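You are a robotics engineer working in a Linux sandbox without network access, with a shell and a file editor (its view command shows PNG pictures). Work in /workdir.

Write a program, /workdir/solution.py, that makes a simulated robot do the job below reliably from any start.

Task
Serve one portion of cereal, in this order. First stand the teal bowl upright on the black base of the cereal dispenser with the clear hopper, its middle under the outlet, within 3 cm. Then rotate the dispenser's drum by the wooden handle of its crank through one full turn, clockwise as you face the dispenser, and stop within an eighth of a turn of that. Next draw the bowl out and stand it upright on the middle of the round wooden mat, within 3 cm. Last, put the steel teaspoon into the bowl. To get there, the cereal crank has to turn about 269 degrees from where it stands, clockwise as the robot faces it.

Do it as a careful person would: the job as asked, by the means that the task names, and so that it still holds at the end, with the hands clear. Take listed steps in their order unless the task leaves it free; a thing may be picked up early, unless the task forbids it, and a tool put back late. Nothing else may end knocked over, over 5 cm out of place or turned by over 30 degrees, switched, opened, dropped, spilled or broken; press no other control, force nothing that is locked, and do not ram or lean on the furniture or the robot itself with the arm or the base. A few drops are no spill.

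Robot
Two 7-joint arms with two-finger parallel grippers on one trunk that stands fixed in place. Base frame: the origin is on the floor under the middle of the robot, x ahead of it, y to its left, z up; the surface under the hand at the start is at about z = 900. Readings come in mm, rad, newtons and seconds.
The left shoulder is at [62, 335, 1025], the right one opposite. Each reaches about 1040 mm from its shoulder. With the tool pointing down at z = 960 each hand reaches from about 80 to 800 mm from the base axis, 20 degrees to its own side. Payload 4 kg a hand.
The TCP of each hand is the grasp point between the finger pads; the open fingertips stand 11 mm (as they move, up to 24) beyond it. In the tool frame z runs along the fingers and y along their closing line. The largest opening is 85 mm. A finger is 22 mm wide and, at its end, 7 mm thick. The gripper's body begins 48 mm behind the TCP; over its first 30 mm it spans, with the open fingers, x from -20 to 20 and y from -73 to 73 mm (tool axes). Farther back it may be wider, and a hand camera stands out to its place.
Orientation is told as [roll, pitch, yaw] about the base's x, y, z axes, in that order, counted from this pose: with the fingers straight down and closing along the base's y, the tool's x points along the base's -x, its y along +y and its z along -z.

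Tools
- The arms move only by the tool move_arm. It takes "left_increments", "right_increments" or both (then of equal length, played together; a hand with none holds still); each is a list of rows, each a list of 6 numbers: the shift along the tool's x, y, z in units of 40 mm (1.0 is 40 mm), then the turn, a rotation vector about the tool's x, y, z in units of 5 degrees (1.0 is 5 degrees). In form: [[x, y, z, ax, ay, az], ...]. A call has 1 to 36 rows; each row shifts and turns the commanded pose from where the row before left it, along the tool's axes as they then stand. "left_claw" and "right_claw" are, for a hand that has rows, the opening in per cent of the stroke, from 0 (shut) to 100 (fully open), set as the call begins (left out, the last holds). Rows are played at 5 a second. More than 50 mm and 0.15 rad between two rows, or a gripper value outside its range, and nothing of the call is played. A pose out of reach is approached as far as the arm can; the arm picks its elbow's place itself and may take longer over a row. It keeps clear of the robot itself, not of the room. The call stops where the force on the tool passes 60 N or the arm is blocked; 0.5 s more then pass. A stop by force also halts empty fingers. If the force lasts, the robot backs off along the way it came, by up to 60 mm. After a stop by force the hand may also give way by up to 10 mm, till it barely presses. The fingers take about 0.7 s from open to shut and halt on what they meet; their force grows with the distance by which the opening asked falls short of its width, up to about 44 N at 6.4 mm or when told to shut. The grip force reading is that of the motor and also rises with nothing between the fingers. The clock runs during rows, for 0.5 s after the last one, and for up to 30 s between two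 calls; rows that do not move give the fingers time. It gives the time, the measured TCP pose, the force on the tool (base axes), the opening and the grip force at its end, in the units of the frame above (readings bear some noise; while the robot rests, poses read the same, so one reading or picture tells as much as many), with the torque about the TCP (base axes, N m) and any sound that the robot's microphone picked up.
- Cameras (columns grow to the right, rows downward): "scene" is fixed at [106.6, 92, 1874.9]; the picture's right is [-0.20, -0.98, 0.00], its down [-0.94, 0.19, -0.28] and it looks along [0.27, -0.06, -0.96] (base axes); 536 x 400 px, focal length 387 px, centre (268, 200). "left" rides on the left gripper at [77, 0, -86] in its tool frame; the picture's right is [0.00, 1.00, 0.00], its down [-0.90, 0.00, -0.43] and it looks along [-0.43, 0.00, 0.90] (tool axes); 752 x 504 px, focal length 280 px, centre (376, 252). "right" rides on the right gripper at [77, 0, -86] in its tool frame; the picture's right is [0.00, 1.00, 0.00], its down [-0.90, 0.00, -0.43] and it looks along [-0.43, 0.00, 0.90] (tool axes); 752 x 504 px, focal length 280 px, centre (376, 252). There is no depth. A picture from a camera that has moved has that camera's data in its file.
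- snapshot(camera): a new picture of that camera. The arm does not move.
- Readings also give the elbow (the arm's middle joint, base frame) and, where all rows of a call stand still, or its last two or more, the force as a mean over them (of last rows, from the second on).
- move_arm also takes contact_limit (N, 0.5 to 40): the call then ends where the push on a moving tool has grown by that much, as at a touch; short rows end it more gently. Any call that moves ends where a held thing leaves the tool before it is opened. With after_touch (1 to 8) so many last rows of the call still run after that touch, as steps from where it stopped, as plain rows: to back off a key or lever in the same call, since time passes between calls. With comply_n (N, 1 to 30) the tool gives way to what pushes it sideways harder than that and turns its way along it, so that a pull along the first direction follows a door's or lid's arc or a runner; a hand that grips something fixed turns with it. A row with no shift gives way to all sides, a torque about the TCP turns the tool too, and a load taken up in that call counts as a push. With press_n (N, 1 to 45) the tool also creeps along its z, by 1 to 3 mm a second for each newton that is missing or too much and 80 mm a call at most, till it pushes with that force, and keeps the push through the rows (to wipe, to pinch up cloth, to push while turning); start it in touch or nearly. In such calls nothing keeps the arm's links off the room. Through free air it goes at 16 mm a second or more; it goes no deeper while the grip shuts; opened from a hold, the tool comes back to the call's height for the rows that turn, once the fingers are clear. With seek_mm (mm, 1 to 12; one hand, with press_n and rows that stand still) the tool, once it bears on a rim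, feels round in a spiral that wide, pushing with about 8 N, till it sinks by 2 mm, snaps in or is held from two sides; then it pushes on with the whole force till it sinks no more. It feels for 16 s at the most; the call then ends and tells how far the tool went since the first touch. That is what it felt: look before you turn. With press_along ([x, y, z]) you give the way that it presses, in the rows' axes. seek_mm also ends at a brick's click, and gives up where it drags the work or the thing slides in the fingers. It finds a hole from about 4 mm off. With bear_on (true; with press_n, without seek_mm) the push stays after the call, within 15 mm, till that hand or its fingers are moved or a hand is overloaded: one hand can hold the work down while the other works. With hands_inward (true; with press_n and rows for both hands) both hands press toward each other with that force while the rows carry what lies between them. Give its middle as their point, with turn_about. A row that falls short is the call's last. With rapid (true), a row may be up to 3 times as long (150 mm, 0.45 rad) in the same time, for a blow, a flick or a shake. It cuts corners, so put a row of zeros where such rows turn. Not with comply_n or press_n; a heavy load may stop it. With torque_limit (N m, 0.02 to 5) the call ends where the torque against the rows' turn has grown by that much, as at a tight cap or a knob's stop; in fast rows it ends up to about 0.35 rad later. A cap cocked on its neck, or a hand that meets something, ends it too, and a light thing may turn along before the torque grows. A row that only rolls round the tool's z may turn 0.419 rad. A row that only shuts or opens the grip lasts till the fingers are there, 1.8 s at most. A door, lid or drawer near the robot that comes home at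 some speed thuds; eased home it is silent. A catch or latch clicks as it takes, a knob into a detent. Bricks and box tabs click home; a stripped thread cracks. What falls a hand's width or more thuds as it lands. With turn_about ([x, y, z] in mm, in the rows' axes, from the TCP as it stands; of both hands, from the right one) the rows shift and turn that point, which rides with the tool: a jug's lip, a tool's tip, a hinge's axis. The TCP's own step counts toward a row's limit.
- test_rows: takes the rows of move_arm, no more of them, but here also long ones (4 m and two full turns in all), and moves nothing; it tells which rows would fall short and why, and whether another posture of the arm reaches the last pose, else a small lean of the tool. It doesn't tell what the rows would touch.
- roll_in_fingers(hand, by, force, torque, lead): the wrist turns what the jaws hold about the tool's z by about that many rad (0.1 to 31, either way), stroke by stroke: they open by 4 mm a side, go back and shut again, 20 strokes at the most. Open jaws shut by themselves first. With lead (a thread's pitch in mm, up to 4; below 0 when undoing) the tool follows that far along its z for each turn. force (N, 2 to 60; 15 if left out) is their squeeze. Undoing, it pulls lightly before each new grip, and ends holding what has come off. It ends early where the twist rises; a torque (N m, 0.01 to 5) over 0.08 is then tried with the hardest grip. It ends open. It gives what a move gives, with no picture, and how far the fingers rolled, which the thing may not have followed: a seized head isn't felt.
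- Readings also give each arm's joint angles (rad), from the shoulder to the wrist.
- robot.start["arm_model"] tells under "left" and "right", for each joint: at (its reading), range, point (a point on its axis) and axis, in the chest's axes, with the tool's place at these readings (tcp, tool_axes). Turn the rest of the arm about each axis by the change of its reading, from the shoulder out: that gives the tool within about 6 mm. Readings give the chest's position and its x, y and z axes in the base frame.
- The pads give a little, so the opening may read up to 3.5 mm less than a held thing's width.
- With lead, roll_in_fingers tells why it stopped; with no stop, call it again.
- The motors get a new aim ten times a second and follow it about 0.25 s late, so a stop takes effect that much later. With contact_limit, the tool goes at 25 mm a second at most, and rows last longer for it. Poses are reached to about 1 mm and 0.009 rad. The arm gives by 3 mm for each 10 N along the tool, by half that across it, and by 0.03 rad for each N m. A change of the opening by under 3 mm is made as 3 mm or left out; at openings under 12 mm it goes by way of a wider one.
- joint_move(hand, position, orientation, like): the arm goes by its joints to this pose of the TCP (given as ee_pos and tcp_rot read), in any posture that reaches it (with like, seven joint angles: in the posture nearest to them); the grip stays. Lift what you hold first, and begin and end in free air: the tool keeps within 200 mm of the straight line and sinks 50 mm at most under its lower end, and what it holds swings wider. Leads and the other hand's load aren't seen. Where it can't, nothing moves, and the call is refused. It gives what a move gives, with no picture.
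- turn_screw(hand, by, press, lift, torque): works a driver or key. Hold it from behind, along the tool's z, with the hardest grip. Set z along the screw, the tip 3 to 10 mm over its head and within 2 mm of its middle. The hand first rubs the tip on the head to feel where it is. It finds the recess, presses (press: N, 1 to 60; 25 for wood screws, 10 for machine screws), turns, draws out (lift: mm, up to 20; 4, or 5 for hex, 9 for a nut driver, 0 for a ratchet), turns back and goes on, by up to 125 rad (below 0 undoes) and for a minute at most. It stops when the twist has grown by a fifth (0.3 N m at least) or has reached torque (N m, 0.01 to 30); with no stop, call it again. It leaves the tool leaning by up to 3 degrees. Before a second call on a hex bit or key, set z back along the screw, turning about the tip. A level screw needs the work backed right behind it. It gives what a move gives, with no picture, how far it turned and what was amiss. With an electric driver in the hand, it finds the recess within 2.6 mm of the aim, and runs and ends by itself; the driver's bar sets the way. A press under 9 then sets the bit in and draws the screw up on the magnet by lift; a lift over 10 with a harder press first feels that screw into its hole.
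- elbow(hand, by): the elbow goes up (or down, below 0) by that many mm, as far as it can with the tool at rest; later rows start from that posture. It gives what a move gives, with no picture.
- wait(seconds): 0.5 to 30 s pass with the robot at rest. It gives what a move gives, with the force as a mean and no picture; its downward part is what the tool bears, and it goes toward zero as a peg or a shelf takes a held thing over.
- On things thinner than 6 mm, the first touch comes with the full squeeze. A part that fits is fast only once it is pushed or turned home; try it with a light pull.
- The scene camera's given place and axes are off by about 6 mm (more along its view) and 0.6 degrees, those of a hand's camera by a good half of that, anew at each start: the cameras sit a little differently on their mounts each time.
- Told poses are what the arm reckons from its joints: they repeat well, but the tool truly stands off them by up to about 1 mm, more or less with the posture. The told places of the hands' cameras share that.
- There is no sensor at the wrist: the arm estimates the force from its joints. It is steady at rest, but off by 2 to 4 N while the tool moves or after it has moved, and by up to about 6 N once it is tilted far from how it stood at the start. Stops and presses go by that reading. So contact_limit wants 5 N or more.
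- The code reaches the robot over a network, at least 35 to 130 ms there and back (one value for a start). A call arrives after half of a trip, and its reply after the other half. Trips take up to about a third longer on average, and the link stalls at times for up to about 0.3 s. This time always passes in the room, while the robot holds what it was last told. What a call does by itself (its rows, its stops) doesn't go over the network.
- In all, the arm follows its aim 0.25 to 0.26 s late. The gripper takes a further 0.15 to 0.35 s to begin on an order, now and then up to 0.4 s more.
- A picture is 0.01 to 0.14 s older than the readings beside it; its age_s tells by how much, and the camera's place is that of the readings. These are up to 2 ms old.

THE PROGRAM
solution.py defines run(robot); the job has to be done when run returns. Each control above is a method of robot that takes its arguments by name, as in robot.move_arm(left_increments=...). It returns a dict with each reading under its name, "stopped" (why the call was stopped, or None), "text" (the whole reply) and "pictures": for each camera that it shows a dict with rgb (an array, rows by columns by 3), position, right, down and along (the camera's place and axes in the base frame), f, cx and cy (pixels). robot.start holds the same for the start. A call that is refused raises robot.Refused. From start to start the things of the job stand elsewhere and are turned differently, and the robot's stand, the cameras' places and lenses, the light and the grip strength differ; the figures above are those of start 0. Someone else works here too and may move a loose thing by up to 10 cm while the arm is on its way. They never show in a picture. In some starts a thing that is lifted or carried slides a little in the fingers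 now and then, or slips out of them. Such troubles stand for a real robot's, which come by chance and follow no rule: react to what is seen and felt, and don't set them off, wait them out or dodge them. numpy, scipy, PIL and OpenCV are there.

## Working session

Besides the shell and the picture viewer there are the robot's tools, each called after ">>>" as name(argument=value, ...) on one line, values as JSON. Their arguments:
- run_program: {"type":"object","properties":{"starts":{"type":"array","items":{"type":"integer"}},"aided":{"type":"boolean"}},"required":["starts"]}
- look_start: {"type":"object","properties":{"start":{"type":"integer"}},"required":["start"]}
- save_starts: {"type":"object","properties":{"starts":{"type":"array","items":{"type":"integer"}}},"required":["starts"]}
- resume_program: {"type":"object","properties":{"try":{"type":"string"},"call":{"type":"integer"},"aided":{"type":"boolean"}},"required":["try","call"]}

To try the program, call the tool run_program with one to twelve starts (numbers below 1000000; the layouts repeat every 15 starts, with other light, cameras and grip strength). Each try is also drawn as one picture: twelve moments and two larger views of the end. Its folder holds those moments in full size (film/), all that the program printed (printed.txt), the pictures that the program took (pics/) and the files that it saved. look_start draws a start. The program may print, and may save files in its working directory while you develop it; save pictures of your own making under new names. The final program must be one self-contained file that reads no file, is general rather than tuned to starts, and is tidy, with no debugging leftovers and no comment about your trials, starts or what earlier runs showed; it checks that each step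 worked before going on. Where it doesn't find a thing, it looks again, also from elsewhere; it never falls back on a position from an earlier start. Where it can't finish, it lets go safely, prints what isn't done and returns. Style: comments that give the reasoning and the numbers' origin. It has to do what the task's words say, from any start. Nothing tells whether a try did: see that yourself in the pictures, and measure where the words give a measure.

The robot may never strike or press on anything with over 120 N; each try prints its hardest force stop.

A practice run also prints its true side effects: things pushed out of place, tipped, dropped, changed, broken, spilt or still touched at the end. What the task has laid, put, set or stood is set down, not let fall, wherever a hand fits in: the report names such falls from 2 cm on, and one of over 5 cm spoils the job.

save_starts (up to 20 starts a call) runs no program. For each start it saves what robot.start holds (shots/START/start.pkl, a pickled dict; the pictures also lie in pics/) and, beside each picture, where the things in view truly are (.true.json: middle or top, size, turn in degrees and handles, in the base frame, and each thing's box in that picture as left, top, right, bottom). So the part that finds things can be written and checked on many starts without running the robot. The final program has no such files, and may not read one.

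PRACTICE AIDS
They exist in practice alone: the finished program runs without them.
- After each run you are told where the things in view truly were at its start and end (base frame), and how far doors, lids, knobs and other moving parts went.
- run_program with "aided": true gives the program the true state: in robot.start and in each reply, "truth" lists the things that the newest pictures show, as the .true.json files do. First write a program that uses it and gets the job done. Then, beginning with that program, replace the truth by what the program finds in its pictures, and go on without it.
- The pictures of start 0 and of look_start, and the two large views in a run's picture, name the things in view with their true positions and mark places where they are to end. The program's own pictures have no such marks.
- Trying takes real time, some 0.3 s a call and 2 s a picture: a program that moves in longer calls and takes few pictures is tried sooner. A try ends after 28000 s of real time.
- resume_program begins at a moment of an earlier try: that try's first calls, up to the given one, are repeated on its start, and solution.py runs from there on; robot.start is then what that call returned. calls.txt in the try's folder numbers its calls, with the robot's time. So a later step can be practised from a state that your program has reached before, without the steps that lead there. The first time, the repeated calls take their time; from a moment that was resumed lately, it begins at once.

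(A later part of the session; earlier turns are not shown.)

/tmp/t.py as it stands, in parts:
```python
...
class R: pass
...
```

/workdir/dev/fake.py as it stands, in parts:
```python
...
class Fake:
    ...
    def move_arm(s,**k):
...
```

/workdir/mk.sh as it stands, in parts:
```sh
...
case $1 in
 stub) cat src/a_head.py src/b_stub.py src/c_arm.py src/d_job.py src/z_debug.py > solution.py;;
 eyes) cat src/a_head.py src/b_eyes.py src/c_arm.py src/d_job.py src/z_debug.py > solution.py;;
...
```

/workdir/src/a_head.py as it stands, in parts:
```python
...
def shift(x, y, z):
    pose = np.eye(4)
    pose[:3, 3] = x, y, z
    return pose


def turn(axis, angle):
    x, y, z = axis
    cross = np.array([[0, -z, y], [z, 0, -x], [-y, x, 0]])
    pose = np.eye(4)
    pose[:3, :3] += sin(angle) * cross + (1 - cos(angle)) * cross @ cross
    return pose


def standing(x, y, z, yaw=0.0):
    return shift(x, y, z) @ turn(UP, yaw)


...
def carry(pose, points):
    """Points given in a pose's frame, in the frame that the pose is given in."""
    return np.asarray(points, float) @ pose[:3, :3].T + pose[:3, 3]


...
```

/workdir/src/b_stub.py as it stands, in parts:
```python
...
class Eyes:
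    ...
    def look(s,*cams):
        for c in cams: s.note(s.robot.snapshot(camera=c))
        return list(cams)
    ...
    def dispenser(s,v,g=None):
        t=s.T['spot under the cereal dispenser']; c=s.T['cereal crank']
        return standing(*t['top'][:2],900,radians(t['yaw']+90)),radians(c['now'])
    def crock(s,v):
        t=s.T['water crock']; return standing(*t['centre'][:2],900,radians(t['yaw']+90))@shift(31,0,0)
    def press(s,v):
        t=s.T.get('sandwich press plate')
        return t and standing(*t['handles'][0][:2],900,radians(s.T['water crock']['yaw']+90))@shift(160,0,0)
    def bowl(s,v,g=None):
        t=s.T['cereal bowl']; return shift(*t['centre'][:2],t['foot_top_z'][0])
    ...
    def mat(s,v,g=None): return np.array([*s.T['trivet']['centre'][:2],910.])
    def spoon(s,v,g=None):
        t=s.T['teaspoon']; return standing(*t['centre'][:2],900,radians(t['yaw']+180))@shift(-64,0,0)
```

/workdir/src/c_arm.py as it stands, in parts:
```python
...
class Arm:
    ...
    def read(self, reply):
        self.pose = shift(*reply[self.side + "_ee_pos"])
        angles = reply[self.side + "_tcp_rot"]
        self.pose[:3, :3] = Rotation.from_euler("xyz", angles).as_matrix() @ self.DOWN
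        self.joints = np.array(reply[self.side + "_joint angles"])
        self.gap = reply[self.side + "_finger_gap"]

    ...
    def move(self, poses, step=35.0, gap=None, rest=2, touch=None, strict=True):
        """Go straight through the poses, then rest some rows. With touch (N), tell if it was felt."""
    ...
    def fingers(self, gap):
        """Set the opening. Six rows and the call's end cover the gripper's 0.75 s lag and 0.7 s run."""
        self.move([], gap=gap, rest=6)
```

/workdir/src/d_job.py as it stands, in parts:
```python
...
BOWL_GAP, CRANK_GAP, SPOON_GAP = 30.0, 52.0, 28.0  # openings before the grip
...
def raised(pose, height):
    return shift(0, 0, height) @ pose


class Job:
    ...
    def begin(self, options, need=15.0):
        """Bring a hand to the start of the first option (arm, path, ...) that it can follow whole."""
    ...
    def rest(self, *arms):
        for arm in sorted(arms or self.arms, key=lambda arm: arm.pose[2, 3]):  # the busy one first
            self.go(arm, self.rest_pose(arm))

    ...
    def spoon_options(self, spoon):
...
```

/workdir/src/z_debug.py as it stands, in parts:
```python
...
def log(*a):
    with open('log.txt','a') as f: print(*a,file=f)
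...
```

```bash
cd /workdir; python3 - <<'E'
s=open('src/b_stub.py').read()
s=s.replace("""        t=s.T['water crock']; return standing(*t['centre'][:2],900,radians(t['yaw']+90))@shift(31,0,0)""",
"""        t=s.T.get('crock spigot'); yaw=s.T['spot under the cereal dispenser']['yaw']
        return t and standing(*t['pivot'][:2],900,radians(yaw+90))@shift(160,0,0)""")
s=s.replace("radians(s.T['water crock']['yaw']+90))@shift(160,0,0)\n    def bowl","radians(s.T['spot under the cereal dispenser']['yaw']+90))@shift(160,0,0)\n    def bowl")
open('src/b_stub.py','w').write(s)
E
grep -n "crock\|press" src/b_stub.py
cat > src/x_spoon.py <<'E'


def run(robot):
    job=Job(robot); room=job.room; eyes=job.eyes
    for arm in job.arms:
        x, y, _ = arm.pose[:3, 3]
        lifted = shift(min(x, 330) - x, 0, 0) @ raised(arm.pose, room.top + 400 - arm.pose[2, 3])
        arm.move([shift(0, 0, 60) @ arm.pose, lifted], rest=0, strict=False)
    job.rest(); eyes.look('left','right','scene')
    room.dispenser,room.crank=eyes.dispenser(0); room.crock,room.press=eyes.crock(0),eyes.press(0)
    room.bowl=eyes.mat(0)
    arm,path,grip,yaw,via=job.begin(job.spoon_options(eyes.spoon(0)))
    room.bowl=None
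    log('lean',np.degrees(np.arcsin(grip[0,2])))
    V=[(70,0,0,None),(70,-1,0,None),(70,-2.5,0,None),(70,0,0,6),(70,0,7,None),(70,-1,7,None),(55,0,0,None),(55,-1,0,None),(90,-1,0,None),(70,1,0,None),(70,0,7,6)]
    order=list(np.random.default_rng(int(abs(arm.pose[1,3]))).permutation(len(V)))*2
    def rel():
        t=eyes.T['teaspoon']; return np.round(carry(np.linalg.inv(arm.pose),t['centre']),0).tolist(),t['tilt'],t['foot_top_z']
    for i in order:
        hold,dz,ask,press=V[i]
        try:
            arm.fingers(SPOON_GAP); eyes.look(arm.side); spoon=eyes.spoon(0)
            if eyes.T['teaspoon']['tilt']>10: log('spoon tilted',eyes.T['teaspoon'])
            hand=spoon@shift(hold,0,0)@grip
            arm.move([raised(hand,40),raised(hand,9)],step=20)
            arm.move([raised(hand,-5)],step=1.5,rest=0,touch=5); z0=arm.pose[2,3]
            if dz: arm.move([raised(arm.pose,dz)],rest=1)
            k={arm.side+'_increments':[[0.]*6]*7,arm.side+'_claw':100*ask/85}
            if press: k['press_n']=press
            r=robot.move_arm(**k); arm.read(r); g0=arm.gap; z1=arm.pose[2,3]; F=r[arm.side+'_ft_force']; gf=r[arm.side+'_grip_force']
            res='miss'; low=arm.pose; more=''
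            if 3<g0<14:
                try:
                    res='lost-lift'; arm.move([raised(low,45)],step=8)
                    res='lost-tilt'; up=arm.pose
                    c=carry(spoon,[hold,0,45]); R=shift(*c)@turn(spoon[:3,1],-radians(30))@shift(*-c)
                    arm.move([shift(-30,0,10)@up,shift(0,0,25)@R@up],step=25)
                    eyes.look(arm.side); more=(rel(),arm.gap)
                    arm.move([up,raised(low,2)],step=15); res='ok'
                except Trouble as e: more=str(e)[:80]
            log('TRIAL',V[i],res,'z0 %.1f z1 %.1f gap %.1f'%(z0,z1,g0),F,gf,more)
            arm.fingers(SPOON_GAP); arm.move([raised(hand,50)],step=20)
        except Trouble as e:
            log('trouble',e); arm.move([raised(arm.pose,30)])
E
cat src/a_head.py src/b_stub.py src/c_arm.py src/d_job.py src/x_spoon.py src/z_debug.py > solution.py; python3 -c "exec(open('solution.py').read())"
```

```text
14:    def crock(s,v):
15:        t=s.T.get('crock spigot'); yaw=s.T['spot under the cereal dispenser']['yaw']
17:    def press(s,v):
18:        t=s.T.get('sandwich press plate')
```

>>> run_program(starts=[16,17,20,24,25,18], aided=true)

```text
start 16: the program ran to its end; ended at 475 s after 262 calls; force stops 0; side effects: teaspoon was let fall 5 cm into its place; picture: runs/007_start16/film.png
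truly, at the start (base frame, mm): cereal bowl middle [272.0, 15.0, 930.0], turned -175.0 degrees; spot under the cereal dispenser top [560.0, -36.0, 912.0], turned -90.0 degrees; cereal crank middle [488.0, -55.0, 1063.0], turned to 91.2 degrees (shut 0.0, open 360.0); trivet middle [288.0, 222.0, 905.0], turned -119.0 degrees; teaspoon middle [336.0, -135.0, 903.0], turned 1.0 degrees; crock spigot middle [419.0, -300.0, 1128.0], turned to 0.0 degrees (shut 0.0, open 70.0); water crock middle [549.0, -300.0, 1078.0], turned -90.0 degrees; sandwich press switch middle [439.0, 270.0, 928.0], turned to -7.0 degrees (shut -7.0, open 7.0); cereal dispenser middle [578.0, -36.0, 1080.0], turned -90.0 degrees; dish brush middle [240.0, -376.0, 920.0], turned 90.0 degrees; sandwich press plate middle [553.0, 380.0, 993.0], turned to -0.0 degrees (shut 0.0, open 100.0); sandwich press middle [576.0, 380.0, 934.0], turned -90.0 degrees; water cupboard drawer middle [409.0, -178.0, 771.0], slid to 0.0 (shut 0.0, open 406.0)
truly, at the end (base frame, mm): cereal bowl middle [272.0, 15.0, 930.0], turned -175.0 degrees; spot under the cereal dispenser top [561.0, -36.0, 912.0], turned -90.0 degrees; cereal crank middle [489.0, -55.0, 1063.0], turned to 91.3 degrees (shut 0.0, open 360.0); trivet middle [288.0, 222.0, 905.0], turned -119.0 degrees; teaspoon middle [308.0, -122.0, 902.0], turned -38.0 degrees; crock spigot middle [419.0, -300.0, 1128.0], turned to 0.0 degrees (shut 0.0, open 70.0); water cupboard drawer middle [409.0, -178.0, 771.0], slid to 0.0 (shut 0.0, open 406.0); dish brush middle [240.0, -376.0, 920.0], turned 90.0 degrees; cereal dispenser middle [578.0, -36.0, 1080.0], turned -90.0 degrees; water crock middle [549.0, -300.0, 1078.0], turned -90.0 degrees
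truly, parts that move: cereal crank turns from 0 (shut) to 360 (open) degrees: 91.2 at the start, 91.2 to 91.3 on the way, 91.3 at the end; crock spigot turns from 0 (shut) to 70 (open) degrees: 0 at the start, 0 to 0 on the way, 0 at the end; sandwich press switch turns from -7 (shut) to 7 (open) degrees: -7 at the start, -7 to -7 on the way, -7 at the end; sandwich press plate turns from 0 (shut) to 100 (open) degrees: -0 at the start, -0 to -0 on the way, -0 at the end; water cupboard drawer slides from 0 (shut) to 406 (open) mm: 0 at the start, 0 to 0 on the way, 0 at the end

start 17: the program ran to its end; ended at 498 s after 269 calls; force stops 0; side effects: none; picture: runs/007_start17/film.png
truly, at the start (base frame, mm): cereal bowl middle [431.0, 20.0, 930.0], turned -113.0 degrees; spot under the cereal dispenser top [698.0, -80.0, 912.0], turned -90.0 degrees; cereal crank middle [626.0, -98.0, 1063.0], turned to 91.2 degrees (shut 0.0, open 360.0); trivet middle [406.0, 315.0, 905.0], turned 179.0 degrees; teaspoon middle [361.0, -224.0, 903.0], turned -14.0 degrees; crock spigot middle [519.0, -400.0, 1128.0], turned to 0.0 degrees (shut 0.0, open 70.0); dish brush middle [378.0, -420.0, 920.0], turned 90.0 degrees; sandwich press switch middle [539.0, 170.0, 928.0], turned to -7.0 degrees (shut -7.0, open 7.0); water crock middle [649.0, -400.0, 1078.0], turned -90.0 degrees; sandwich press plate middle [653.0, 280.0, 993.0], turned to -0.0 degrees (shut 0.0, open 100.0); cereal dispenser middle [716.0, -80.0, 1080.0], turned -90.0 degrees; water cupboard drawer middle [509.0, -277.0, 771.0], slid to 0.0 (shut 0.0, open 406.0)
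truly, at the end (base frame, mm): cereal bowl middle [431.0, 20.0, 930.0], turned -113.0 degrees; cereal crank middle [626.0, -98.0, 1063.0], turned to 91.2 degrees (shut 0.0, open 360.0); trivet middle [406.0, 315.0, 905.0], turned 179.0 degrees; teaspoon middle [362.0, -230.0, 903.0], turned -7.0 degrees; dish brush middle [378.0, -420.0, 920.0], turned 90.0 degrees; water cupboard drawer middle [509.0, -277.0, 771.0], slid to 0.0 (shut 0.0, open 406.0); crock spigot middle [519.0, -400.0, 1128.0], turned to 0.0 degrees (shut 0.0, open 70.0); water crock middle [649.0, -400.0, 1078.0], turned -90.0 degrees; cereal dispenser middle [716.0, -80.0, 1080.0], turned -90.0 degrees
truly, parts that move: cereal crank turns from 0 (shut) to 360 (open) degrees: 91.2 at the start, 91.2 to 91.2 on the way, 91.2 at the end; crock spigot turns from 0 (shut) to 70 (open) degrees: 0 at the start, 0 to 0 on the way, 0 at the end; sandwich press switch turns from -7 (shut) to 7 (open) degrees: -7 at the start, -7 to -7 on the way, -7 at the end; sandwich press plate turns from 0 (shut) to 100 (open) degrees: -0 at the start, -0 to -0 on the way, -0 at the end; water cupboard drawer slides from 0 (shut) to 406 (open) mm: 0 at the start, 0 to 0 on the way, 0 at the end

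start 20: the program crashed; ended at 330 s after 185 calls; force stops 0; side effects: teaspoon is still touched; teaspoon was dropped, not set down; teaspoon was let fall 20 cm into its place; picture: runs/007_start20/film.png
truly, at the start (base frame, mm): cereal bowl middle [285.0, 70.0, 930.0], turned -122.0 degrees; spot under the cereal dispenser top [597.0, -80.0, 912.0], turned -90.0 degrees; cereal crank middle [525.0, -99.0, 1063.0], turned to 91.2 degrees (shut 0.0, open 360.0); trivet middle [281.0, 315.0, 905.0], turned -67.0 degrees; teaspoon middle [240.0, -193.0, 903.0], turned 58.0 degrees; crock spigot middle [419.0, -400.0, 1128.0], turned to 0.0 degrees (shut 0.0, open 70.0); water crock middle [549.0, -400.0, 1078.0], turned -90.0 degrees; sandwich press switch middle [439.0, 170.0, 928.0], turned to -7.0 degrees (shut -7.0, open 7.0); sandwich press plate middle [553.0, 280.0, 993.0], turned to -0.0 degrees (shut 0.0, open 100.0); cereal dispenser middle [615.0, -80.0, 1080.0], turned -90.0 degrees; dish brush middle [277.0, -420.0, 920.0], turned 90.0 degrees; sandwich press middle [576.0, 280.0, 934.0], turned -90.0 degrees; water cupboard drawer middle [409.0, -278.0, 771.0], slid to 0.0 (shut 0.0, open 406.0); measuring beaker middle [317.0, 480.0, 948.0], turned 90.0 degrees
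truly, at the end (base frame, mm): cereal bowl middle [285.0, 70.0, 930.0], turned -122.0 degrees; spot under the cereal dispenser top [597.0, -80.0, 912.0], turned -90.0 degrees; cereal crank middle [525.0, -99.0, 1063.0], turned to 91.2 degrees (shut 0.0, open 360.0); trivet middle [281.0, 315.0, 905.0], turned -67.0 degrees; teaspoon middle [145.0, -305.0, 743.0], turned -65.0 degrees; dish brush middle [277.0, -420.0, 920.0], turned 90.0 degrees; crock spigot middle [419.0, -400.0, 1128.0], turned to 0.0 degrees (shut 0.0, open 70.0); water cupboard drawer middle [409.0, -278.0, 771.0], slid to 0.0 (shut 0.0, open 406.0); water crock middle [549.0, -400.0, 1078.0], turned -90.0 degrees
truly, parts that move: cereal crank turns from 0 (shut) to 360 (open) degrees: 91.2 at the start, 91.2 to 91.2 on the way, 91.2 at the end; crock spigot turns from 0 (shut) to 70 (open) degrees: 0 at the start, 0 to 0 on the way, 0 at the end; sandwich press switch turns from -7 (shut) to 7 (open) degrees: -7 at the start, -7 to -7 on the way, -7 at the end; sandwich press plate turns from 0 (shut) to 100 (open) degrees: -0 at the start, -0 to -0 on the way, -0 at the end; water cupboard drawer slides from 0 (shut) to 406 (open) mm: 0 at the start, 0 to 0 on the way, 0 at the end; corner garden louvre crank turns from 0 (shut) to 300 (open) degrees: 140 at the start, 140 to 140 on the way, 140 at the end
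Traceback (most recent call last):
  File "solution.py", line 995, in run
    arm.move([raised(hand,40),raised(hand,9)],step=20)
    ~~~~~~~~^^^^^^^^^^^^^^^^^^^^^^^^^^^^^^^^^^^^^^^^^^
  File "solution.py", line 365, in move
    raise Trouble(f"the {self.side} arm fell short of its aim")
<run_path>.Trouble: the left arm fell short of its aim

During handling of the above exception, another exception occurred:

Traceback (most recent call last):
  File "solution.py", line 1045, in run
    def run(robot): _run(Spy(robot))
                    ~~~~^^^^^^^^^^^^
  File "solution.py", line 1014, in run
    log('trouble',e); arm.move([raised(arm.pose,30)])
                      ~~~~~~~~^^^^^^^^^^^^^^^^^^^^^^^
  File "solution.py", line 365, in move
    raise Trouble(f"the {self.side} arm fell short of its aim")
<run_path>.Trouble: the left arm fell short of its aim

start 24: the program ran to its end; ended at 486 s after 266 calls; force stops 0; side effects: none; picture: runs/007_start24/film.png
truly, at the start (base frame, mm): cereal bowl middle [387.0, -85.0, 930.0], turned -81.0 degrees; spot under the cereal dispenser top [630.0, -80.0, 912.0], turned -90.0 degrees; cereal crank middle [558.0, -99.0, 1063.0], turned to 91.2 degrees (shut 0.0, open 360.0); trivet middle [366.0, 224.0, 905.0], turned 2.0 degrees; teaspoon middle [416.0, -317.0, 903.0], turned 9.0 degrees; cereal dispenser middle [648.0, -80.0, 1080.0], turned -90.0 degrees; sandwich press switch middle [539.0, 170.0, 928.0], turned to -7.0 degrees (shut -7.0, open 7.0); dish brush middle [310.0, -420.0, 920.0], turned 90.0 degrees; water crock middle [649.0, -400.0, 1078.0], turned -90.0 degrees; sandwich press plate middle [653.0, 280.0, 993.0], turned to -0.0 degrees (shut 0.0, open 100.0); sandwich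 press middle [676.0, 280.0, 934.0], turned -90.0 degrees; water cupboard drawer middle [509.0, -278.0, 771.0], slid to 0.0 (shut 0.0, open 406.0)
truly, at the end (base frame, mm): cereal bowl middle [387.0, -85.0, 930.0], turned -81.0 degrees; spot under the cereal dispenser top [630.0, -80.0, 912.0], turned -90.0 degrees; cereal crank middle [558.0, -99.0, 1063.0], turned to 91.2 degrees (shut 0.0, open 360.0); trivet middle [366.0, 224.0, 905.0], turned 2.0 degrees; teaspoon middle [421.0, -319.0, 903.0], turned 8.0 degrees; dish brush middle [310.0, -420.0, 920.0], turned 90.0 degrees; crock spigot middle [519.0, -400.0, 1128.0], turned to 0.0 degrees (shut 0.0, open 70.0); water cupboard drawer middle [509.0, -278.0, 771.0], slid to 0.0 (shut 0.0, open 406.0); water crock middle [649.0, -400.0, 1078.0], turned -90.0 degrees; cereal dispenser middle [648.0, -80.0, 1080.0], turned -90.0 degrees
truly, parts that move: cereal crank turns from 0 (shut) to 360 (open) degrees: 91.2 at the start, 91.2 to 91.2 on the way, 91.2 at the end; sandwich press switch turns from -7 (shut) to 7 (open) degrees: -7 at the start, -7 to -7 on the way, -7 at the end; sandwich press plate turns from 0 (shut) to 100 (open) degrees: -0 at the start, -0 to -0 on the way, -0 at the end; water cupboard drawer slides from 0 (shut) to 406 (open) mm: 0 at the start, 0 to 0 on the way, 0 at the end; crock spigot turns from 0 (shut) to 70 (open) degrees: 0 at the start, 0 to 0 on the way, 0 at the end; door-side garden louvre first slat turns from 0 (shut) to 76 (open) degrees: 35 at the start, 35 to 35 on the way, 35 at the end; door-side garden louvre second slat turns from 0 (shut) to 76 (open) degrees: 35 at the start, 35 to 35 on the way, 35 at the end; door-side garden louvre third slat turns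 from 0 (shut) to 76 (open) degrees: 35 at the start, 35 to 35 on the way, 35 at the end

start 25: the program ran to its end; ended at 481 s after 257 calls; force stops 0; side effects: none; picture: runs/007_start25/film.png
truly, at the start (base frame, mm): cereal bowl middle [374.0, -9.0, 930.0], turned -179.0 degrees; spot under the cereal dispenser top [610.0, -73.0, 912.0], turned -90.0 degrees; cereal crank middle [538.0, -92.0, 1063.0], turned to 91.2 degrees (shut 0.0, open 360.0); trivet middle [336.0, 280.0, 905.0], turned 80.0 degrees; teaspoon middle [437.0, -234.0, 903.0], turned 36.0 degrees; sandwich press switch middle [489.0, 120.0, 928.0], turned to -7.0 degrees (shut -7.0, open 7.0); crock spigot middle [469.0, -450.0, 1128.0], turned to 0.0 degrees (shut 0.0, open 70.0); sandwich press plate middle [603.0, 230.0, 993.0], turned to -0.0 degrees (shut 0.0, open 100.0); cereal dispenser middle [628.0, -73.0, 1080.0], turned -90.0 degrees; dish brush middle [290.0, -413.0, 920.0], turned 90.0 degrees; sandwich press middle [626.0, 230.0, 934.0], turned -90.0 degrees; water crock middle [599.0, -450.0, 1078.0], turned -90.0 degrees
truly, at the end (base frame, mm): cereal bowl middle [374.0, -9.0, 930.0], turned -179.0 degrees; spot under the cereal dispenser top [626.0, -63.0, 912.0], turned -91.0 degrees; cereal crank middle [554.0, -81.0, 1061.0], turned to 97.4 degrees (shut 0.0, open 360.0); trivet middle [336.0, 280.0, 905.0], turned 80.0 degrees; teaspoon middle [347.0, -344.0, 921.0], turned -25.0 degrees; dish brush middle [289.0, -413.0, 920.0], turned 90.0 degrees; water cupboard drawer middle [459.0, -328.0, 771.0], slid to 0.0 (shut 0.0, open 406.0); crock spigot middle [486.0, -450.0, 1128.0], turned to 0.0 degrees (shut 0.0, open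 70.0); water crock middle [616.0, -454.0, 1078.0], turned -92.0 degrees; measuring beaker middle [330.0, 487.0, 948.0], turned 90.0 degrees; cereal dispenser middle [643.0, -64.0, 1080.0], turned -91.0 degrees
truly, parts that move: cereal crank turns from 0 (shut) to 360 (open) degrees: 91.2 at the start, 91.2 to 97.4 on the way, 97.4 at the end; sandwich press switch turns from -7 (shut) to 7 (open) degrees: -7 at the start, -7 to -7 on the way, -7 at the end; crock spigot turns from 0 (shut) to 70 (open) degrees: 0 at the start, 0 to 0 on the way, 0 at the end; sandwich press plate turns from 0 (shut) to 100 (open) degrees: -0 at the start, -0 to -0 on the way, -0 at the end; ice maker lid turns from 0 (shut) to 88 (open) degrees: -0 at the start, -0 to -0 on the way, -0 at the end; door-side garden louvre first slat turns from 0 (shut) to 76 (open) degrees: 35 at the start, 35 to 35 on the way, 35 at the end; door-side garden louvre second slat turns from 0 (shut) to 76 (open) degrees: 35 at the start, 35 to 35 on the way, 35 at the end; water cupboard drawer slides from 0 (shut) to 406 (open) mm: 0 at the start, 0 to 0 on the way, 0 at the end

start 18: the program ran to its end; ended at 501 s after 267 calls; force stops 0; side effects: none; picture: runs/007_start18/film.png
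truly, at the start (base frame, mm): cereal bowl middle [532.0, -49.0, 930.0], turned 93.0 degrees; spot under the cereal dispenser top [742.0, -80.0, 912.0], turned -90.0 degrees; cereal crank middle [670.0, -98.0, 1063.0], turned to 91.2 degrees (shut 0.0, open 360.0); trivet middle [418.0, 142.0, 905.0], turned -64.0 degrees; teaspoon middle [581.0, -233.0, 903.0], turned 160.0 degrees; crock spigot middle [569.0, -400.0, 1128.0], turned to 0.0 degrees (shut 0.0, open 70.0); dish brush middle [422.0, -420.0, 920.0], turned 90.0 degrees; sandwich press switch middle [589.0, 170.0, 928.0], turned to -7.0 degrees (shut -7.0, open 7.0); water crock middle [699.0, -400.0, 1078.0], turned -90.0 degrees; cereal dispenser middle [760.0, -80.0, 1080.0], turned -90.0 degrees; sandwich press plate middle [703.0, 280.0, 993.0], turned to -0.0 degrees (shut 0.0, open 100.0); water cupboard drawer middle [559.0, -277.0, 771.0], slid to 0.0 (shut 0.0, open 406.0)
truly, at the end (base frame, mm): cereal bowl middle [532.0, -49.0, 930.0], turned 93.0 degrees; spot under the cereal dispenser top [742.0, -80.0, 912.0], turned -90.0 degrees; cereal crank middle [670.0, -98.0, 1063.0], turned to 91.2 degrees (shut 0.0, open 360.0); trivet middle [418.0, 142.0, 905.0], turned -64.0 degrees; teaspoon middle [614.0, -180.0, 903.0], turned 145.0 degrees; cereal dispenser middle [760.0, -80.0, 1080.0], turned -90.0 degrees; water cupboard drawer middle [559.0, -277.0, 771.0], slid to 0.0 (shut 0.0, open 406.0); crock spigot middle [569.0, -400.0, 1128.0], turned to 0.0 degrees (shut 0.0, open 70.0); water crock middle [699.0, -400.0, 1078.0], turned -90.0 degrees; dish brush middle [422.0, -420.0, 920.0], turned 90.0 degrees
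truly, parts that move: cereal crank turns from 0 (shut) to 360 (open) degrees: 91.2 at the start, 91.2 to 91.2 on the way, 91.2 at the end; crock spigot turns from 0 (shut) to 70 (open) degrees: 0 at the start, 0 to 0 on the way, 0 at the end; sandwich press switch turns from -7 (shut) to 7 (open) degrees: -7 at the start, -7 to -7 on the way, -7 at the end; sandwich press plate turns from 0 (shut) to 100 (open) degrees: -0 at the start, -0 to -0 on the way, -0 at the end; water cupboard drawer slides from 0 (shut) to 406 (open) mm: 0 at the start, 0 to 0 on the way, 0 at the end; ice maker lid turns from 0 (shut) to 88 (open) degrees: -0 at the start, -0 to -0 on the way, -0 at the end
```

```bash
cd /workdir; for s in 16 17 18 20 24 25; do echo == $s; grep -h "lean\|TRIAL\|trouble\|tilted" runs/007_start$s/log.txt | cut -c1-170 | sed 's/None/-/; s/TRIAL//; s/stopped in row/r/; s/the [a-z]* arm was stopped//'; done
```

```text
== 16
lean 0.0
 (70, 1, 0, -) lost-tilt z0 923.9 z1 925.1 gap 9.7 [0.6, 0.2, 0.8] 29.8  (r 6 (left hand): the held thing left the 
 (70, -1, 0, -) ok z0 924.0 z1 924.5 gap 9.7 [0.1, -0.7, 5.4] 29.6 (([-7.0, 0.0, 21.0], 30, [933.0, 1003.0]), 9.7)
 (70, -1, 7, -) ok z0 924.0 z1 924.4 gap 9.7 [0.0, -0.7, 4.1] 18.9 (([-6.0, 0.0, 21.0], 30, [933.0, 1002.0]), 9.7)
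 (70, 0, 7, -) ok z0 924.0 z1 924.5 gap 9.7 [0.7, 0.4, 3.4] 18.7 (([-6.0, 0.0, 21.0], 30, [934.0, 1004.0]), 9.7)
 (55, 0, 0, -) ok z0 924.1 z1 924.5 gap 9.7 [0.3, -0.6, 0.8] 30.0 (([9.0, 0.0, 22.0], 29, [942.0, 1009.0]), 9.7)
 (70, 0, 7, 6) ok z0 924.1 z1 924.6 gap 9.7 [-0.4, 1.5, 5.4] 18.1 (([-6.0, -0.0, 21.0], 30, [932.0, 1001.0]), 9.7)
 (55, -1, 0, -) ok z0 924.0 z1 924.5 gap 9.7 [0.2, 1.4, 4.8] 29.6 (([10.0, 1.0, 21.0], 29, [941.0, 1009.0]), 9.7)
 (70, -2.5, 0, -) ok z0 924.3 z1 924.4 gap 9.7 [-0.7, 0.7, 5.2] 29.8 (([-5.0, 0.0, 21.0], 30, [933.0, 1002.0]), 9.7)
 (90, -1, 0, -) ok z0 924.1 z1 924.6 gap 9.7 [0.4, -0.2, 5.0] 30.1 (([-26.0, 0.0, 21.0], 30, [924.0, 993.0]), 9.7)
 (70, 0, 0, -) ok z0 924.1 z1 924.5 gap 9.7 [0.0, -0.8, -0.1] 28.8 (([-7.0, 0.0, 22.0], 30, [934.0, 1004.0]), 9.7)
 (70, 0, 0, 6) ok z0 924.2 z1 924.5 gap 9.7 [-0.8, 1.7, 4.9] 30.2 (([-6.0, 0.0, 21.0], 30, [932.0, 1001.0]), 9.7)
 (70, 1, 0, -) lost-tilt z0 923.9 z1 925.2 gap 9.7 [1.0, 0.5, -1.3] 30.0  (r 9 (left hand): the held thing left the 
spoon tilted {'name': 'teaspoon', 'centre': [311.0, -128.0, 902.0], 'size': [128.0, 26.0, 6.0], 'yaw': -36.0, 'tilt': 178, 'foot_top_z': [897.0, 907.0]}
 (70, -1, 0, -) ok z0 924.2 z1 924.7 gap 9.7 [0.1, 0.7, 3.8] 29.6 (([-6.0, -0.0, 23.0], 152, [934.0, 999.0]), 9.7)
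spoon tilted {'name': 'teaspoon', 'centre': [311.0, -128.0, 902.0], 'size': [128.0, 26.0, 6.0], 'yaw': -37.0, 'tilt': 178, 'foot_top_z': [897.0, 907.0]}
 (70, -1, 7, -) ok z0 923.9 z1 924.4 gap 9.7 [0.1, 1.2, 4.2] 18.1 (([-7.0, 1.0, 22.0], 153, [937.0, 1001.0]), 9.7)
spoon tilted {'name': 'teaspoon', 'centre': [309.0, -126.0, 902.0], 'size': [128.0, 26.0, 6.0], 'yaw': -38.0, 'tilt': 178, 'foot_top_z': [897.0, 907.0]}
 (70, 0, 7, -) ok z0 924.0 z1 924.5 gap 9.7 [0.1, 0.6, 2.8] 18.7 (([-6.0, 0.0, 23.0], 153, [936.0, 1000.0]), 9.7)
spoon tilted {'name': 'teaspoon', 'centre': [310.0, -125.0, 902.0], 'size': [128.0, 26.0, 6.0], 'yaw': -38.0, 'tilt': 178, 'foot_top_z': [897.0, 907.0]}
 (55, 0, 0, -) ok z0 923.9 z1 924.8 gap 9.7 [1.6, 1.1, 1.5] 30.1 (([10.0, -0.0, 22.0], 154, [943.0, 1005.0]), 9.7)
spoon tilted {'name': 'teaspoon', 'centre': [311.0, -124.0, 902.0], 'size': [128.0, 26.0, 6.0], 'yaw': -38.0, 'tilt': 178, 'foot_top_z': [897.0, 907.0]}
 (70, 0, 7, 6) ok z0 923.9 z1 924.7 gap 9.7 [-0.4, 0.6, 5.2] 18.0 (([-5.0, 0.0, 23.0], 152, [932.0, 997.0]), 9.7)
spoon tilted {'name': 'teaspoon', 'centre': [311.0, -124.0, 902.0], 'size': [128.0, 26.0, 6.0], 'yaw': -38.0, 'tilt': 178, 'foot_top_z': [897.0, 907.0]}
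 (55, -1, 0, -) ok z0 924.1 z1 924.6 gap 9.7 [1.0, 2.3, 4.7] 30.0 (([10.0, -0.0, 22.0], 154, [943.0, 1004.0]), 9.7)
spoon tilted {'name': 'teaspoon', 'centre': [311.0, -123.0, 902.0], 'size': [128.0, 26.0, 6.0], 'yaw': -38.0, 'tilt': 178, 'foot_top_z': [897.0, 907.0]}
 (70, -2.5, 0, -) ok z0 924.0 z1 924.5 gap 9.7 [0.6, 0.2, 4.9] 29.6 (([-5.0, 0.0, 23.0], 152, [934.0, 999.0]), 9.7)
spoon tilted {'name': 'teaspoon', 'centre': [310.0, -123.0, 902.0], 'size': [128.0, 26.0, 6.0], 'yaw': -38.0, 'tilt': 178, 'foot_top_z': [897.0, 907.0]}
 (90, -1, 0, -) ok z0 924.1 z1 924.5 gap 9.7 [-0.4, 0.5, 4.5] 30.1 (([-26.0, -0.0, 23.0], 151, [924.0, 991.0]), 9.7)
spoon tilted {'name': 'teaspoon', 'centre': [310.0, -123.0, 902.0], 'size': [128.0, 26.0, 6.0], 'yaw': -38.0, 'tilt': 178, 'foot_top_z': [897.0, 907.0]}
 (70, 0, 0, -) ok z0 924.0 z1 924.6 gap 9.7 [-0.9, 1.4, 1.7] 30.0 (([-6.0, 1.0, 22.0], 153, [936.0, 1000.0]), 9.7)
spoon tilted {'name': 'teaspoon', 'centre': [309.0, -123.0, 902.0], 'size': [128.0, 26.0, 6.0], 'yaw': -38.0, 'tilt': 178, 'foot_top_z': [897.0, 907.0]}
 (70, 0, 0, 6) ok z0 924.0 z1 924.5 gap 9.7 [0.2, 0.0, 5.3] 29.1 (([-6.0, 0.0, 23.0], 152, [934.0, 1000.0]), 9.7)
== 17
lean -12.000000000000002
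 (70, -2.5, 0, -) ok z0 925.6 z1 926.2 gap 9.6 [0.5, 1.8, 5.6] 39.1 (([-5.0, -1.0, 25.0], 27, [933.0, 997.0]), 9.6)
 (70, 0, 7, 6) ok z0 925.7 z1 926.2 gap 9.6 [0.8, 1.2, 5.6] 25.4 (([-6.0, -0.0, 25.0], 27, [932.0, 996.0]), 9.6)
 (70, 0, 0, -) ok z0 925.4 z1 926.1 gap 9.6 [0.6, -0.1, 3.7] 38.6 (([-6.0, 0.0, 25.0], 26, [935.0, 998.0]), 9.6)
 (70, 1, 0, -) ok z0 925.5 z1 926.7 gap 9.6 [0.9, 1.8, -0.1] 38.6 (([-6.0, 0.0, 26.0], 27, [936.0, 999.0]), 9.6)
 (90, -1, 0, -) ok z0 925.3 z1 925.8 gap 9.6 [1.3, 0.4, 2.9] 38.6 (([-25.0, -1.0, 29.0], 30, [924.0, 992.0]), 9.6)
 (70, 0, 7, -) ok z0 925.4 z1 925.9 gap 9.6 [-0.1, 0.2, 1.9] 24.7 (([-6.0, -0.0, 25.0], 26, [936.0, 998.0]), 9.6)
 (70, -1, 7, -) ok z0 925.4 z1 925.9 gap 9.6 [1.1, 1.5, 4.3] 23.9 (([-6.0, -0.0, 25.0], 27, [935.0, 998.0]), 9.6)
 (70, 0, 0, 6) ok z0 925.5 z1 925.9 gap 9.6 [-0.6, 0.3, 6.8] 39.0 (([-7.0, -1.0, 26.0], 26, [932.0, 995.0]), 9.6)
 (55, -1, 0, -) ok z0 925.6 z1 926.1 gap 9.6 [-0.3, 2.9, 7.5] 39.0 (([8.0, -1.0, 22.0], 25, [939.0, 998.0]), 9.6)
 (55, 0, 0, -) ok z0 925.5 z1 926.1 gap 9.6 [1.8, 0.8, 2.8] 38.4 (([9.0, -1.0, 22.0], 25, [943.0, 1002.0]), 9.6)
 (70, -1, 0, -) ok z0 925.5 z1 926.0 gap 9.6 [0.8, -0.8, 2.5] 38.2 (([-7.0, -0.0, 25.0], 26, [935.0, 997.0]), 9.6)
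 (70, -2.5, 0, -) ok z0 925.5 z1 925.9 gap 9.6 [0.9, 1.1, 5.4] 38.7 (([-7.0, -0.0, 25.0], 27, [933.0, 997.0]), 9.6)
 (70, 0, 7, 6) ok z0 925.7 z1 926.2 gap 9.6 [-0.4, 2.5, 5.8] 24.5 (([-7.0, -0.0, 25.0], 27, [931.0, 994.0]), 9.6)
 (70, 0, 0, -) ok z0 925.4 z1 926.1 gap 9.6 [0.8, 0.3, 1.8] 38.8 (([-6.0, 0.0, 25.0], 27, [936.0, 998.0]), 9.6)
 (70, 1, 0, -) ok z0 925.6 z1 926.5 gap 9.6 [-0.3, 0.4, 1.6] 38.7 (([-6.0, -0.0, 26.0], 26, [936.0, 998.0]), 9.6)
 (90, -1, 0, -) ok z0 925.5 z1 926.0 gap 9.6 [0.3, 1.9, 4.1] 39.4 (([-26.0, -0.0, 29.0], 30, [924.0, 992.0]), 9.6)
 (70, 0, 7, -) ok z0 925.6 z1 926.0 gap 9.6 [-0.6, -0.6, 4.3] 24.4 (([-7.0, 0.0, 25.0], 26, [936.0, 998.0]), 9.6)
 (70, -1, 7, -) ok z0 925.4 z1 925.9 gap 9.6 [2.4, 2.7, 4.2] 22.7 (([-6.0, -0.0, 25.0], 27, [935.0, 998.0]), 9.6)
 (70, 0, 0, 6) ok z0 925.6 z1 926.1 gap 9.6 [-1.5, 2.0, 7.0] 38.8 (([-6.0, -1.0, 25.0], 27, [933.0, 996.0]), 9.6)
 (55, -1, 0, -) ok z0 925.4 z1 926.1 gap 9.6 [-0.2, -0.4, 5.6] 38.8 (([8.0, -1.0, 22.0], 25, [942.0, 1000.0]), 9.6)
 (55, 0, 0, -) ok z0 925.7 z1 926.1 gap 9.6 [0.1, 0.0, 3.1] 38.4 (([9.0, -0.0, 22.0], 25, [943.0, 1002.0]), 9.6)
 (70, -1, 0, -) ok z0 925.4 z1 925.9 gap 9.6 [0.0, 1.5, 4.5] 39.1 (([-7.0, -0.0, 25.0], 27, [934.0, 998.0]), 9.6)
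== 18
lean 0.0
 (70, 0, 0, 6) ok z0 923.1 z1 923.7 gap 9.5 [-1.6, -1.5, 5.8] 40.2 (([5.0, 1.0, 21.0], 30, [932.0, 1001.0]), 9.5)
 (70, -1, 0, -) ok z0 923.2 z1 923.7 gap 9.5 [1.1, -2.3, 3.6] 39.7 (([7.0, 1.0, 21.0], 30, [933.0, 1002.0]), 9.5)
 (70, 0, 7, 6) ok z0 923.4 z1 923.9 gap 9.5 [-1.3, -1.7, 6.6] 24.5 (([7.0, 1.0, 21.0], 30, [933.0, 1001.0]), 9.5)
 (55, 0, 0, -) ok z0 923.0 z1 923.5 gap 9.5 [0.3, -1.1, 1.7] 39.8 (([-9.0, 1.0, 22.0], 30, [942.0, 1011.0]), 9.5)
 (70, 1, 0, -) lost-tilt z0 923.0 z1 924.3 gap 9.5 [0.2, -1.5, 0.3] 39.8  (r 7 (right hand): the held thing left th
 (90, -1, 0, -) ok z0 923.0 z1 923.7 gap 9.5 [-1.0, -1.3, 4.8] 39.7 (([26.0, 1.0, 21.0], 30, [924.0, 993.0]), 9.5)
 (70, -2.5, 0, -) ok z0 923.1 z1 923.6 gap 9.5 [-0.3, -2.3, 4.3] 39.6 (([8.0, 1.0, 21.0], 30, [931.0, 1000.0]), 9.5)
 (70, -1, 7, -) ok z0 923.1 z1 923.6 gap 9.5 [-0.8, -1.4, 4.6] 24.7 (([6.0, 0.0, 21.0], 30, [934.0, 1003.0]), 9.5)
 (55, -1, 0, -) ok z0 923.1 z1 923.6 gap 9.5 [0.3, -1.0, 2.8] 40.0 (([-8.0, 1.0, 21.0], 30, [940.0, 1010.0]), 9.5)
 (70, 0, 0, -) ok z0 923.1 z1 923.8 gap 9.5 [-0.7, -0.5, 1.5] 39.7 (([6.0, 1.0, 21.0], 30, [934.0, 1003.0]), 9.5)
 (70, 0, 7, -) ok z0 923.1 z1 923.6 gap 9.5 [-0.2, -1.2, 2.5] 24.4 (([7.0, -0.0, 21.0], 30, [934.0, 1003.0]), 9.5)
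 (70, 0, 0, 6) ok z0 923.1 z1 923.6 gap 9.5 [-2.1, -1.3, 6.9] 39.7 (([6.0, 0.0, 20.0], 30, [932.0, 1001.0]), 9.5)
 (70, -1, 0, -) ok z0 922.8 z1 923.4 gap 9.5 [-0.9, -2.0, 4.4] 39.9 (([6.0, 0.0, 21.0], 30, [933.0, 1003.0]), 9.5)
 (70, 0, 7, 6) ok z0 923.0 z1 923.4 gap 9.5 [-1.9, -0.3, 5.2] 24.9 (([7.0, -0.0, 20.0], 30, [932.0, 1001.0]), 9.5)
 (55, 0, 0, -) ok z0 922.9 z1 923.7 gap 9.5 [-0.2, -1.1, 0.4] 39.9 (([-9.0, 0.0, 20.0], 30, [942.0, 1011.0]), 9.5)
 (70, 1, 0, -) ok z0 922.9 z1 924.0 gap 9.5 [-0.8, -1.0, -0.8] 39.4 (([6.0, 1.0, 21.0], 30, [934.0, 1003.0]), 9.5)
 (90, -1, 0, -) ok z0 922.9 z1 923.7 gap 9.5 [-1.3, -1.5, 3.4] 39.7 (([28.0, 0.0, 21.0], 30, [923.0, 992.0]), 9.5)
 (70, -2.5, 0, -) ok z0 922.9 z1 923.6 gap 9.5 [-0.8, -1.7, 4.8] 39.6 (([7.0, 1.0, 21.0], 30, [932.0, 1001.0]), 9.5)
 (70, -1, 7, -) ok z0 923.1 z1 923.6 gap 9.5 [-1.2, -1.5, 3.4] 24.3 (([6.0, 1.0, 21.0], 30, [934.0, 1002.0]), 9.5)
 (55, -1, 0, -) ok z0 923.1 z1 923.6 gap 9.5 [-0.2, -0.9, 4.6] 39.5 (([-9.0, 1.0, 20.0], 30, [940.0, 1009.0]), 9.5)
 (70, 0, 0, -) ok z0 922.9 z1 923.4 gap 9.5 [-0.3, -0.4, 1.4] 39.8 (([7.0, 0.0, 21.0], 30, [934.0, 1003.0]), 9.5)
 (70, 0, 7, -) ok z0 923.1 z1 923.5 gap 9.5 [-2.2, -2.0, 5.0] 24.3 (([7.0, 0.0, 20.0], 30, [931.0, 1000.0]), 9.5)
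== 20
lean 0.0
 (70, 0, 7, 6) ok z0 923.5 z1 924.0 gap 9.6 [0.3, 2.7, 6.9] 18.9 (([-7.0, -0.0, 21.0], 30, [932.0, 1001.0]), 9.6)
 (90, -1, 0, -) ok z0 923.5 z1 923.9 gap 9.6 [-0.1, -0.2, 3.1] 26.6 (([-26.0, -1.0, 21.0], 30, [923.0, 993.0]), 9.6)
 (70, 0, 0, -) ok z0 923.6 z1 924.1 gap 9.6 [0.5, -0.4, 1.7] 26.5 (([-6.0, -0.0, 21.0], 30, [935.0, 1004.0]), 9.6)
 (70, -1, 7, -) lost-tilt z0 923.1 z1 924.0 gap 9.6 [-1.7, 0.8, 4.3] 18.3  (r 5 (left hand): the held thing left the 
 (70, 0, 0, 6) ok z0 923.3 z1 923.8 gap 9.6 [-0.6, 0.0, 5.4] 27.0 (([-6.0, -0.0, 21.0], 30, [932.0, 1002.0]), 9.6)
 (55, 0, 0, -) lost-tilt z0 923.3 z1 923.8 gap 9.6 [0.1, -0.7, 1.5] 26.3  (r 9 (left hand): the held thing left the 
 (70, 0, 7, -) ok z0 923.4 z1 924.0 gap 9.6 [-0.1, 0.4, 2.7] 18.2 (([-6.0, -0.0, 21.0], 30, [934.0, 1004.0]), 9.6)
 (70, -1, 0, -) ok z0 923.5 z1 924.0 gap 9.6 [-0.1, 1.0, 3.1] 26.8 (([-6.0, -0.0, 21.0], 30, [933.0, 1002.0]), 9.6)
 (70, -2.5, 0, -) ok z0 923.4 z1 924.1 gap 9.6 [-1.0, 0.5, 5.2] 26.8 (([-6.0, -0.0, 21.0], 30, [932.0, 1001.0]), 9.6)
 (70, 1, 0, -) miss z0 923.6 z1 926.5 gap 0.0 [-1.0, -0.2, 3.1] 16.8 
 (55, -1, 0, -) lost-tilt z0 923.5 z1 924.0 gap 9.6 [0.1, 0.9, 4.0] 26.7  (r 4 (left hand): the held thing left the 
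 (70, 0, 7, 6) ok z0 923.3 z1 923.8 gap 9.6 [-1.0, 0.5, 5.9] 18.7 (([-6.0, 0.0, 21.0], 30, [932.0, 1001.0]), 9.6)
trouble the left arm fell short of its aim
 (70, 0, 0, -) ok z0 923.4 z1 923.9 gap 9.6 [0.8, 0.0, 1.9] 26.9 (([-5.0, 0.0, 21.0], 30, [935.0, 1004.0]), 9.6)
 (70, -1, 7, -) lost-tilt z0 923.4 z1 923.8 gap 9.6 [-0.3, -1.1, 3.6] 18.2  (r 7 (left hand): the held thing left the 
trouble the left arm fell short of its aim
trouble the left arm fell short of its aim
trouble the left arm fell short of its aim
trouble the left arm fell short of its aim
== 24
lean 0.0
 (70, -1, 0, -) ok z0 923.6 z1 924.1 gap 9.5 [0.0, 1.0, 4.1] 28.1 (([-7.0, -0.0, 21.0], 30, [933.0, 1003.0]), 9.5)
 (90, -1, 0, -) ok z0 923.6 z1 923.8 gap 9.5 [-0.6, 0.4, 4.8] 27.6 (([-26.0, -1.0, 21.0], 30, [924.0, 993.0]), 9.5)
 (70, 0, 7, 6) ok z0 923.7 z1 924.2 gap 9.5 [-1.4, 1.5, 6.2] 18.6 (([-5.0, -1.0, 21.0], 30, [933.0, 1002.0]), 9.5)
 (70, 0, 7, -) ok z0 923.7 z1 924.2 gap 9.5 [-0.4, -0.3, 3.0] 19.0 (([-6.0, -1.0, 21.0], 30, [934.0, 1004.0]), 9.5)
 (70, 0, 0, -) ok z0 923.4 z1 924.2 gap 9.5 [-0.4, 1.8, 0.7] 28.3 (([-7.0, -0.0, 21.0], 30, [935.0, 1004.0]), 9.5)
 (70, 0, 0, 6) ok z0 923.5 z1 924.0 gap 9.5 [-1.1, 1.3, 6.9] 27.5 (([-6.0, -0.0, 21.0], 30, [933.0, 1002.0]), 9.5)
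 (70, -2.5, 0, -) ok z0 923.5 z1 924.2 gap 9.5 [-0.8, 1.2, 6.9] 27.5 (([-5.0, -0.0, 21.0], 30, [932.0, 1002.0]), 9.5)
 (70, 1, 0, -) miss z0 923.6 z1 926.7 gap 0.0 [-0.7, 1.4, 3.3] 18.4 
 (70, -1, 7, -) ok z0 923.7 z1 924.2 gap 9.5 [-2.5, 0.4, 4.6] 18.4 (([-6.0, -1.0, 21.0], 30, [934.0, 1003.0]), 9.5)
 (55, 0, 0, -) ok z0 923.7 z1 924.2 gap 9.5 [-0.8, 0.3, 1.1] 28.3 (([10.0, -1.0, 21.0], 30, [942.0, 1011.0]), 9.5)
 (55, -1, 0, -) ok z0 923.6 z1 924.1 gap 9.5 [-1.2, 1.1, 5.4] 27.6 (([9.0, -0.0, 21.0], 30, [942.0, 1011.0]), 9.5)
 (70, -1, 0, -) ok z0 923.5 z1 923.9 gap 9.5 [-3.4, 0.6, 4.9] 27.5 (([-6.0, 0.0, 21.0], 30, [934.0, 1003.0]), 9.5)
 (90, -1, 0, -) ok z0 923.6 z1 924.0 gap 9.5 [-1.2, 0.9, 3.2] 27.7 (([-25.0, -1.0, 21.0], 30, [924.0, 994.0]), 9.5)
 (70, 0, 7, 6) ok z0 923.6 z1 924.1 gap 9.5 [-0.9, 1.1, 5.3] 18.7 (([-7.0, -0.0, 21.0], 30, [932.0, 1002.0]), 9.5)
 (70, 0, 7, -) ok z0 923.7 z1 924.2 gap 9.5 [-0.5, 1.3, 2.0] 19.0 (([-6.0, -1.0, 21.0], 30, [934.0, 1004.0]), 9.5)
 (70, 0, 0, -) ok z0 923.5 z1 924.0 gap 9.5 [-1.4, 1.4, 2.9] 27.7 (([-6.0, 0.0, 21.0], 30, [934.0, 1003.0]), 9.5)
 (70, 0, 0, 6) ok z0 923.7 z1 924.2 gap 9.5 [-1.8, 1.4, 5.3] 27.4 (([-4.0, -0.0, 21.0], 30, [934.0, 1003.0]), 9.5)
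 (70, -2.5, 0, -) ok z0 923.5 z1 924.2 gap 9.5 [0.4, 1.1, 7.0] 28.1 (([-5.0, -0.0, 21.0], 30, [933.0, 1002.0]), 9.5)
 (70, 1, 0, -) ok z0 923.8 z1 924.8 gap 9.5 [-0.2, 2.1, 0.4] 28.0 (([-6.0, -0.0, 22.0], 30, [935.0, 1004.0]), 9.5)
 (70, -1, 7, -) ok z0 923.5 z1 923.9 gap 9.5 [0.3, -1.3, 3.9] 18.8 (([-7.0, -0.0, 21.0], 30, [934.0, 1003.0]), 9.5)
 (55, 0, 0, -) ok z0 923.5 z1 924.4 gap 9.5 [-0.7, 1.6, 1.9] 28.0 (([10.0, -0.0, 21.0], 30, [942.0, 1011.0]), 9.5)
 (55, -1, 0, -) ok z0 923.5 z1 924.0 gap 9.5 [-2.6, 2.6, 5.7] 27.5 (([9.0, -0.0, 21.0], 30, [941.0, 1010.0]), 9.5)
== 25
lean 0.0
 (70, 0, 7, 6) lost-tilt z0 923.8 z1 924.3 gap 9.6 [0.2, 0.2, 5.8] 18.1  (r 8 (right hand): the arm was blocked (f
 (55, 0, 0, -) ok z0 923.7 z1 924.6 gap 9.6 [0.2, 0.0, 3.6] 22.9 (([9.0, -0.0, 21.0], 30, [941.0, 1011.0]), 9.6)
 (70, -2.5, 0, -) ok z0 923.6 z1 924.3 gap 9.6 [-0.4, -0.8, 8.7] 23.0 (([-6.0, -0.0, 22.0], 30, [932.0, 1001.0]), 9.6)
 (70, 0, 0, -) ok z0 923.9 z1 924.4 gap 9.6 [-0.7, -0.4, 0.9] 22.6 (([-6.0, -1.0, 23.0], 34, [930.0, 1006.0]), 9.6)
 (70, -1, 0, -) ok z0 923.9 z1 924.4 gap 9.6 [0.2, -1.2, 3.4] 23.1 (([-6.0, -0.0, 22.0], 30, [934.0, 1003.0]), 9.6)
 (70, -1, 7, -) lost-tilt z0 923.7 z1 924.3 gap 9.6 [-1.2, 0.9, 5.3] 18.0  (r 10 (right hand): the held thing left t
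 (70, 0, 7, -) ok z0 923.7 z1 924.2 gap 9.6 [-0.6, -1.5, 2.5] 18.7 (([-6.0, -0.0, 21.0], 30, [934.0, 1004.0]), 9.6)
 (70, 0, 0, 6) ok z0 923.9 z1 924.4 gap 9.6 [-0.7, -0.5, 7.2] 22.4 (([-6.0, -0.0, 22.0], 30, [934.0, 1003.0]), 9.6)
 (55, -1, 0, -) lost-tilt z0 923.9 z1 924.4 gap 9.6 [-0.2, -1.5, 4.0] 23.3  (r 5 (right hand): the held thing left th
 (70, 1, 0, -) ok z0 923.9 z1 924.9 gap 9.6 [-0.6, -0.7, 0.9] 22.9 (([-6.0, -1.0, 22.0], 30, [934.0, 1004.0]), 9.6)
 (90, -1, 0, -) ok z0 923.8 z1 924.3 gap 9.6 [0.0, -2.2, 3.3] 22.8 (([-26.0, 0.0, 21.0], 30, [924.0, 993.0]), 9.6)
 (70, 0, 7, 6) ok z0 923.9 z1 924.4 gap 9.6 [-1.1, -0.7, 5.0] 18.0 (([-5.0, -0.0, 22.0], 30, [933.0, 1002.0]), 9.6)
 (55, 0, 0, -) ok z0 923.6 z1 924.3 gap 9.6 [-0.6, -0.6, 3.6] 22.6 (([10.0, -0.0, 21.0], 30, [941.0, 1011.0]), 9.6)
 (70, -2.5, 0, -) lost-lift z0 923.7 z1 924.4 gap 9.6 [-1.2, -1.9, 10.2] 22.8  (r 6 (right hand): the held thing left th
 (70, 0, 0, -) ok z0 923.8 z1 924.3 gap 9.6 [-0.6, -1.2, 2.1] 23.1 (([-5.0, -0.0, 21.0], 30, [934.0, 1004.0]), 9.6)
 (70, -1, 0, -) ok z0 923.8 z1 924.1 gap 9.6 [0.1, -1.1, 5.5] 23.0 (([-5.0, 0.0, 22.0], 30, [934.0, 1003.0]), 9.6)
 (70, -1, 7, -) ok z0 923.8 z1 924.4 gap 9.6 [-1.0, -0.8, 5.1] 18.0 (([-6.0, 0.0, 22.0], 30, [934.0, 1003.0]), 9.6)
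 (70, 0, 7, -) lost-lift z0 923.9 z1 924.4 gap 9.6 [0.1, -1.3, 3.7] 18.2  (r 8 (right hand): the held thing left th
spoon tilted {'name': 'teaspoon', 'centre': [422.0, -336.0, 902.0], 'size': [128.0, 26.0, 6.0], 'yaw': -6.0, 'tilt': 178, 'foot_top_z': [897.0, 907.0]}
 (70, 0, 0, 6) lost-tilt z0 924.0 z1 924.5 gap 9.6 [-1.8, -0.9, 5.1] 22.3  (r 9 (right hand): the arm was blocked (h
 (55, -1, 0, -) lost-tilt z0 923.9 z1 924.4 gap 9.6 [-1.9, -1.0, 4.4] 22.9  (r 8 (right hand): the arm was blocked; t
spoon tilted {'name': 'teaspoon', 'centre': [348.0, -344.0, 921.0], 'size': [128.0, 26.0, 6.0], 'yaw': -24.0, 'tilt': 164, 'foot_top_z': [900.0, 942.0]}
 (70, 1, 0, -) ok z0 923.8 z1 924.8 gap 9.3 [-0.1, -1.6, 0.2] 22.9 (([-6.0, -0.0, 4.0], 134, [937.0, 1033.0]), 9.3)
spoon tilted {'name': 'teaspoon', 'centre': [347.0, -344.0, 921.0], 'size': [128.0, 26.0, 6.0], 'yaw': -25.0, 'tilt': 164, 'foot_top_z': [900.0, 942.0]}
 (90, -1, 0, -) ok z0 923.8 z1 924.2 gap 9.0 [-0.8, -1.4, 6.1] 23.1 (([-25.0, 0.0, 4.0], 134, [925.0, 1022.0]), 9.0)
```

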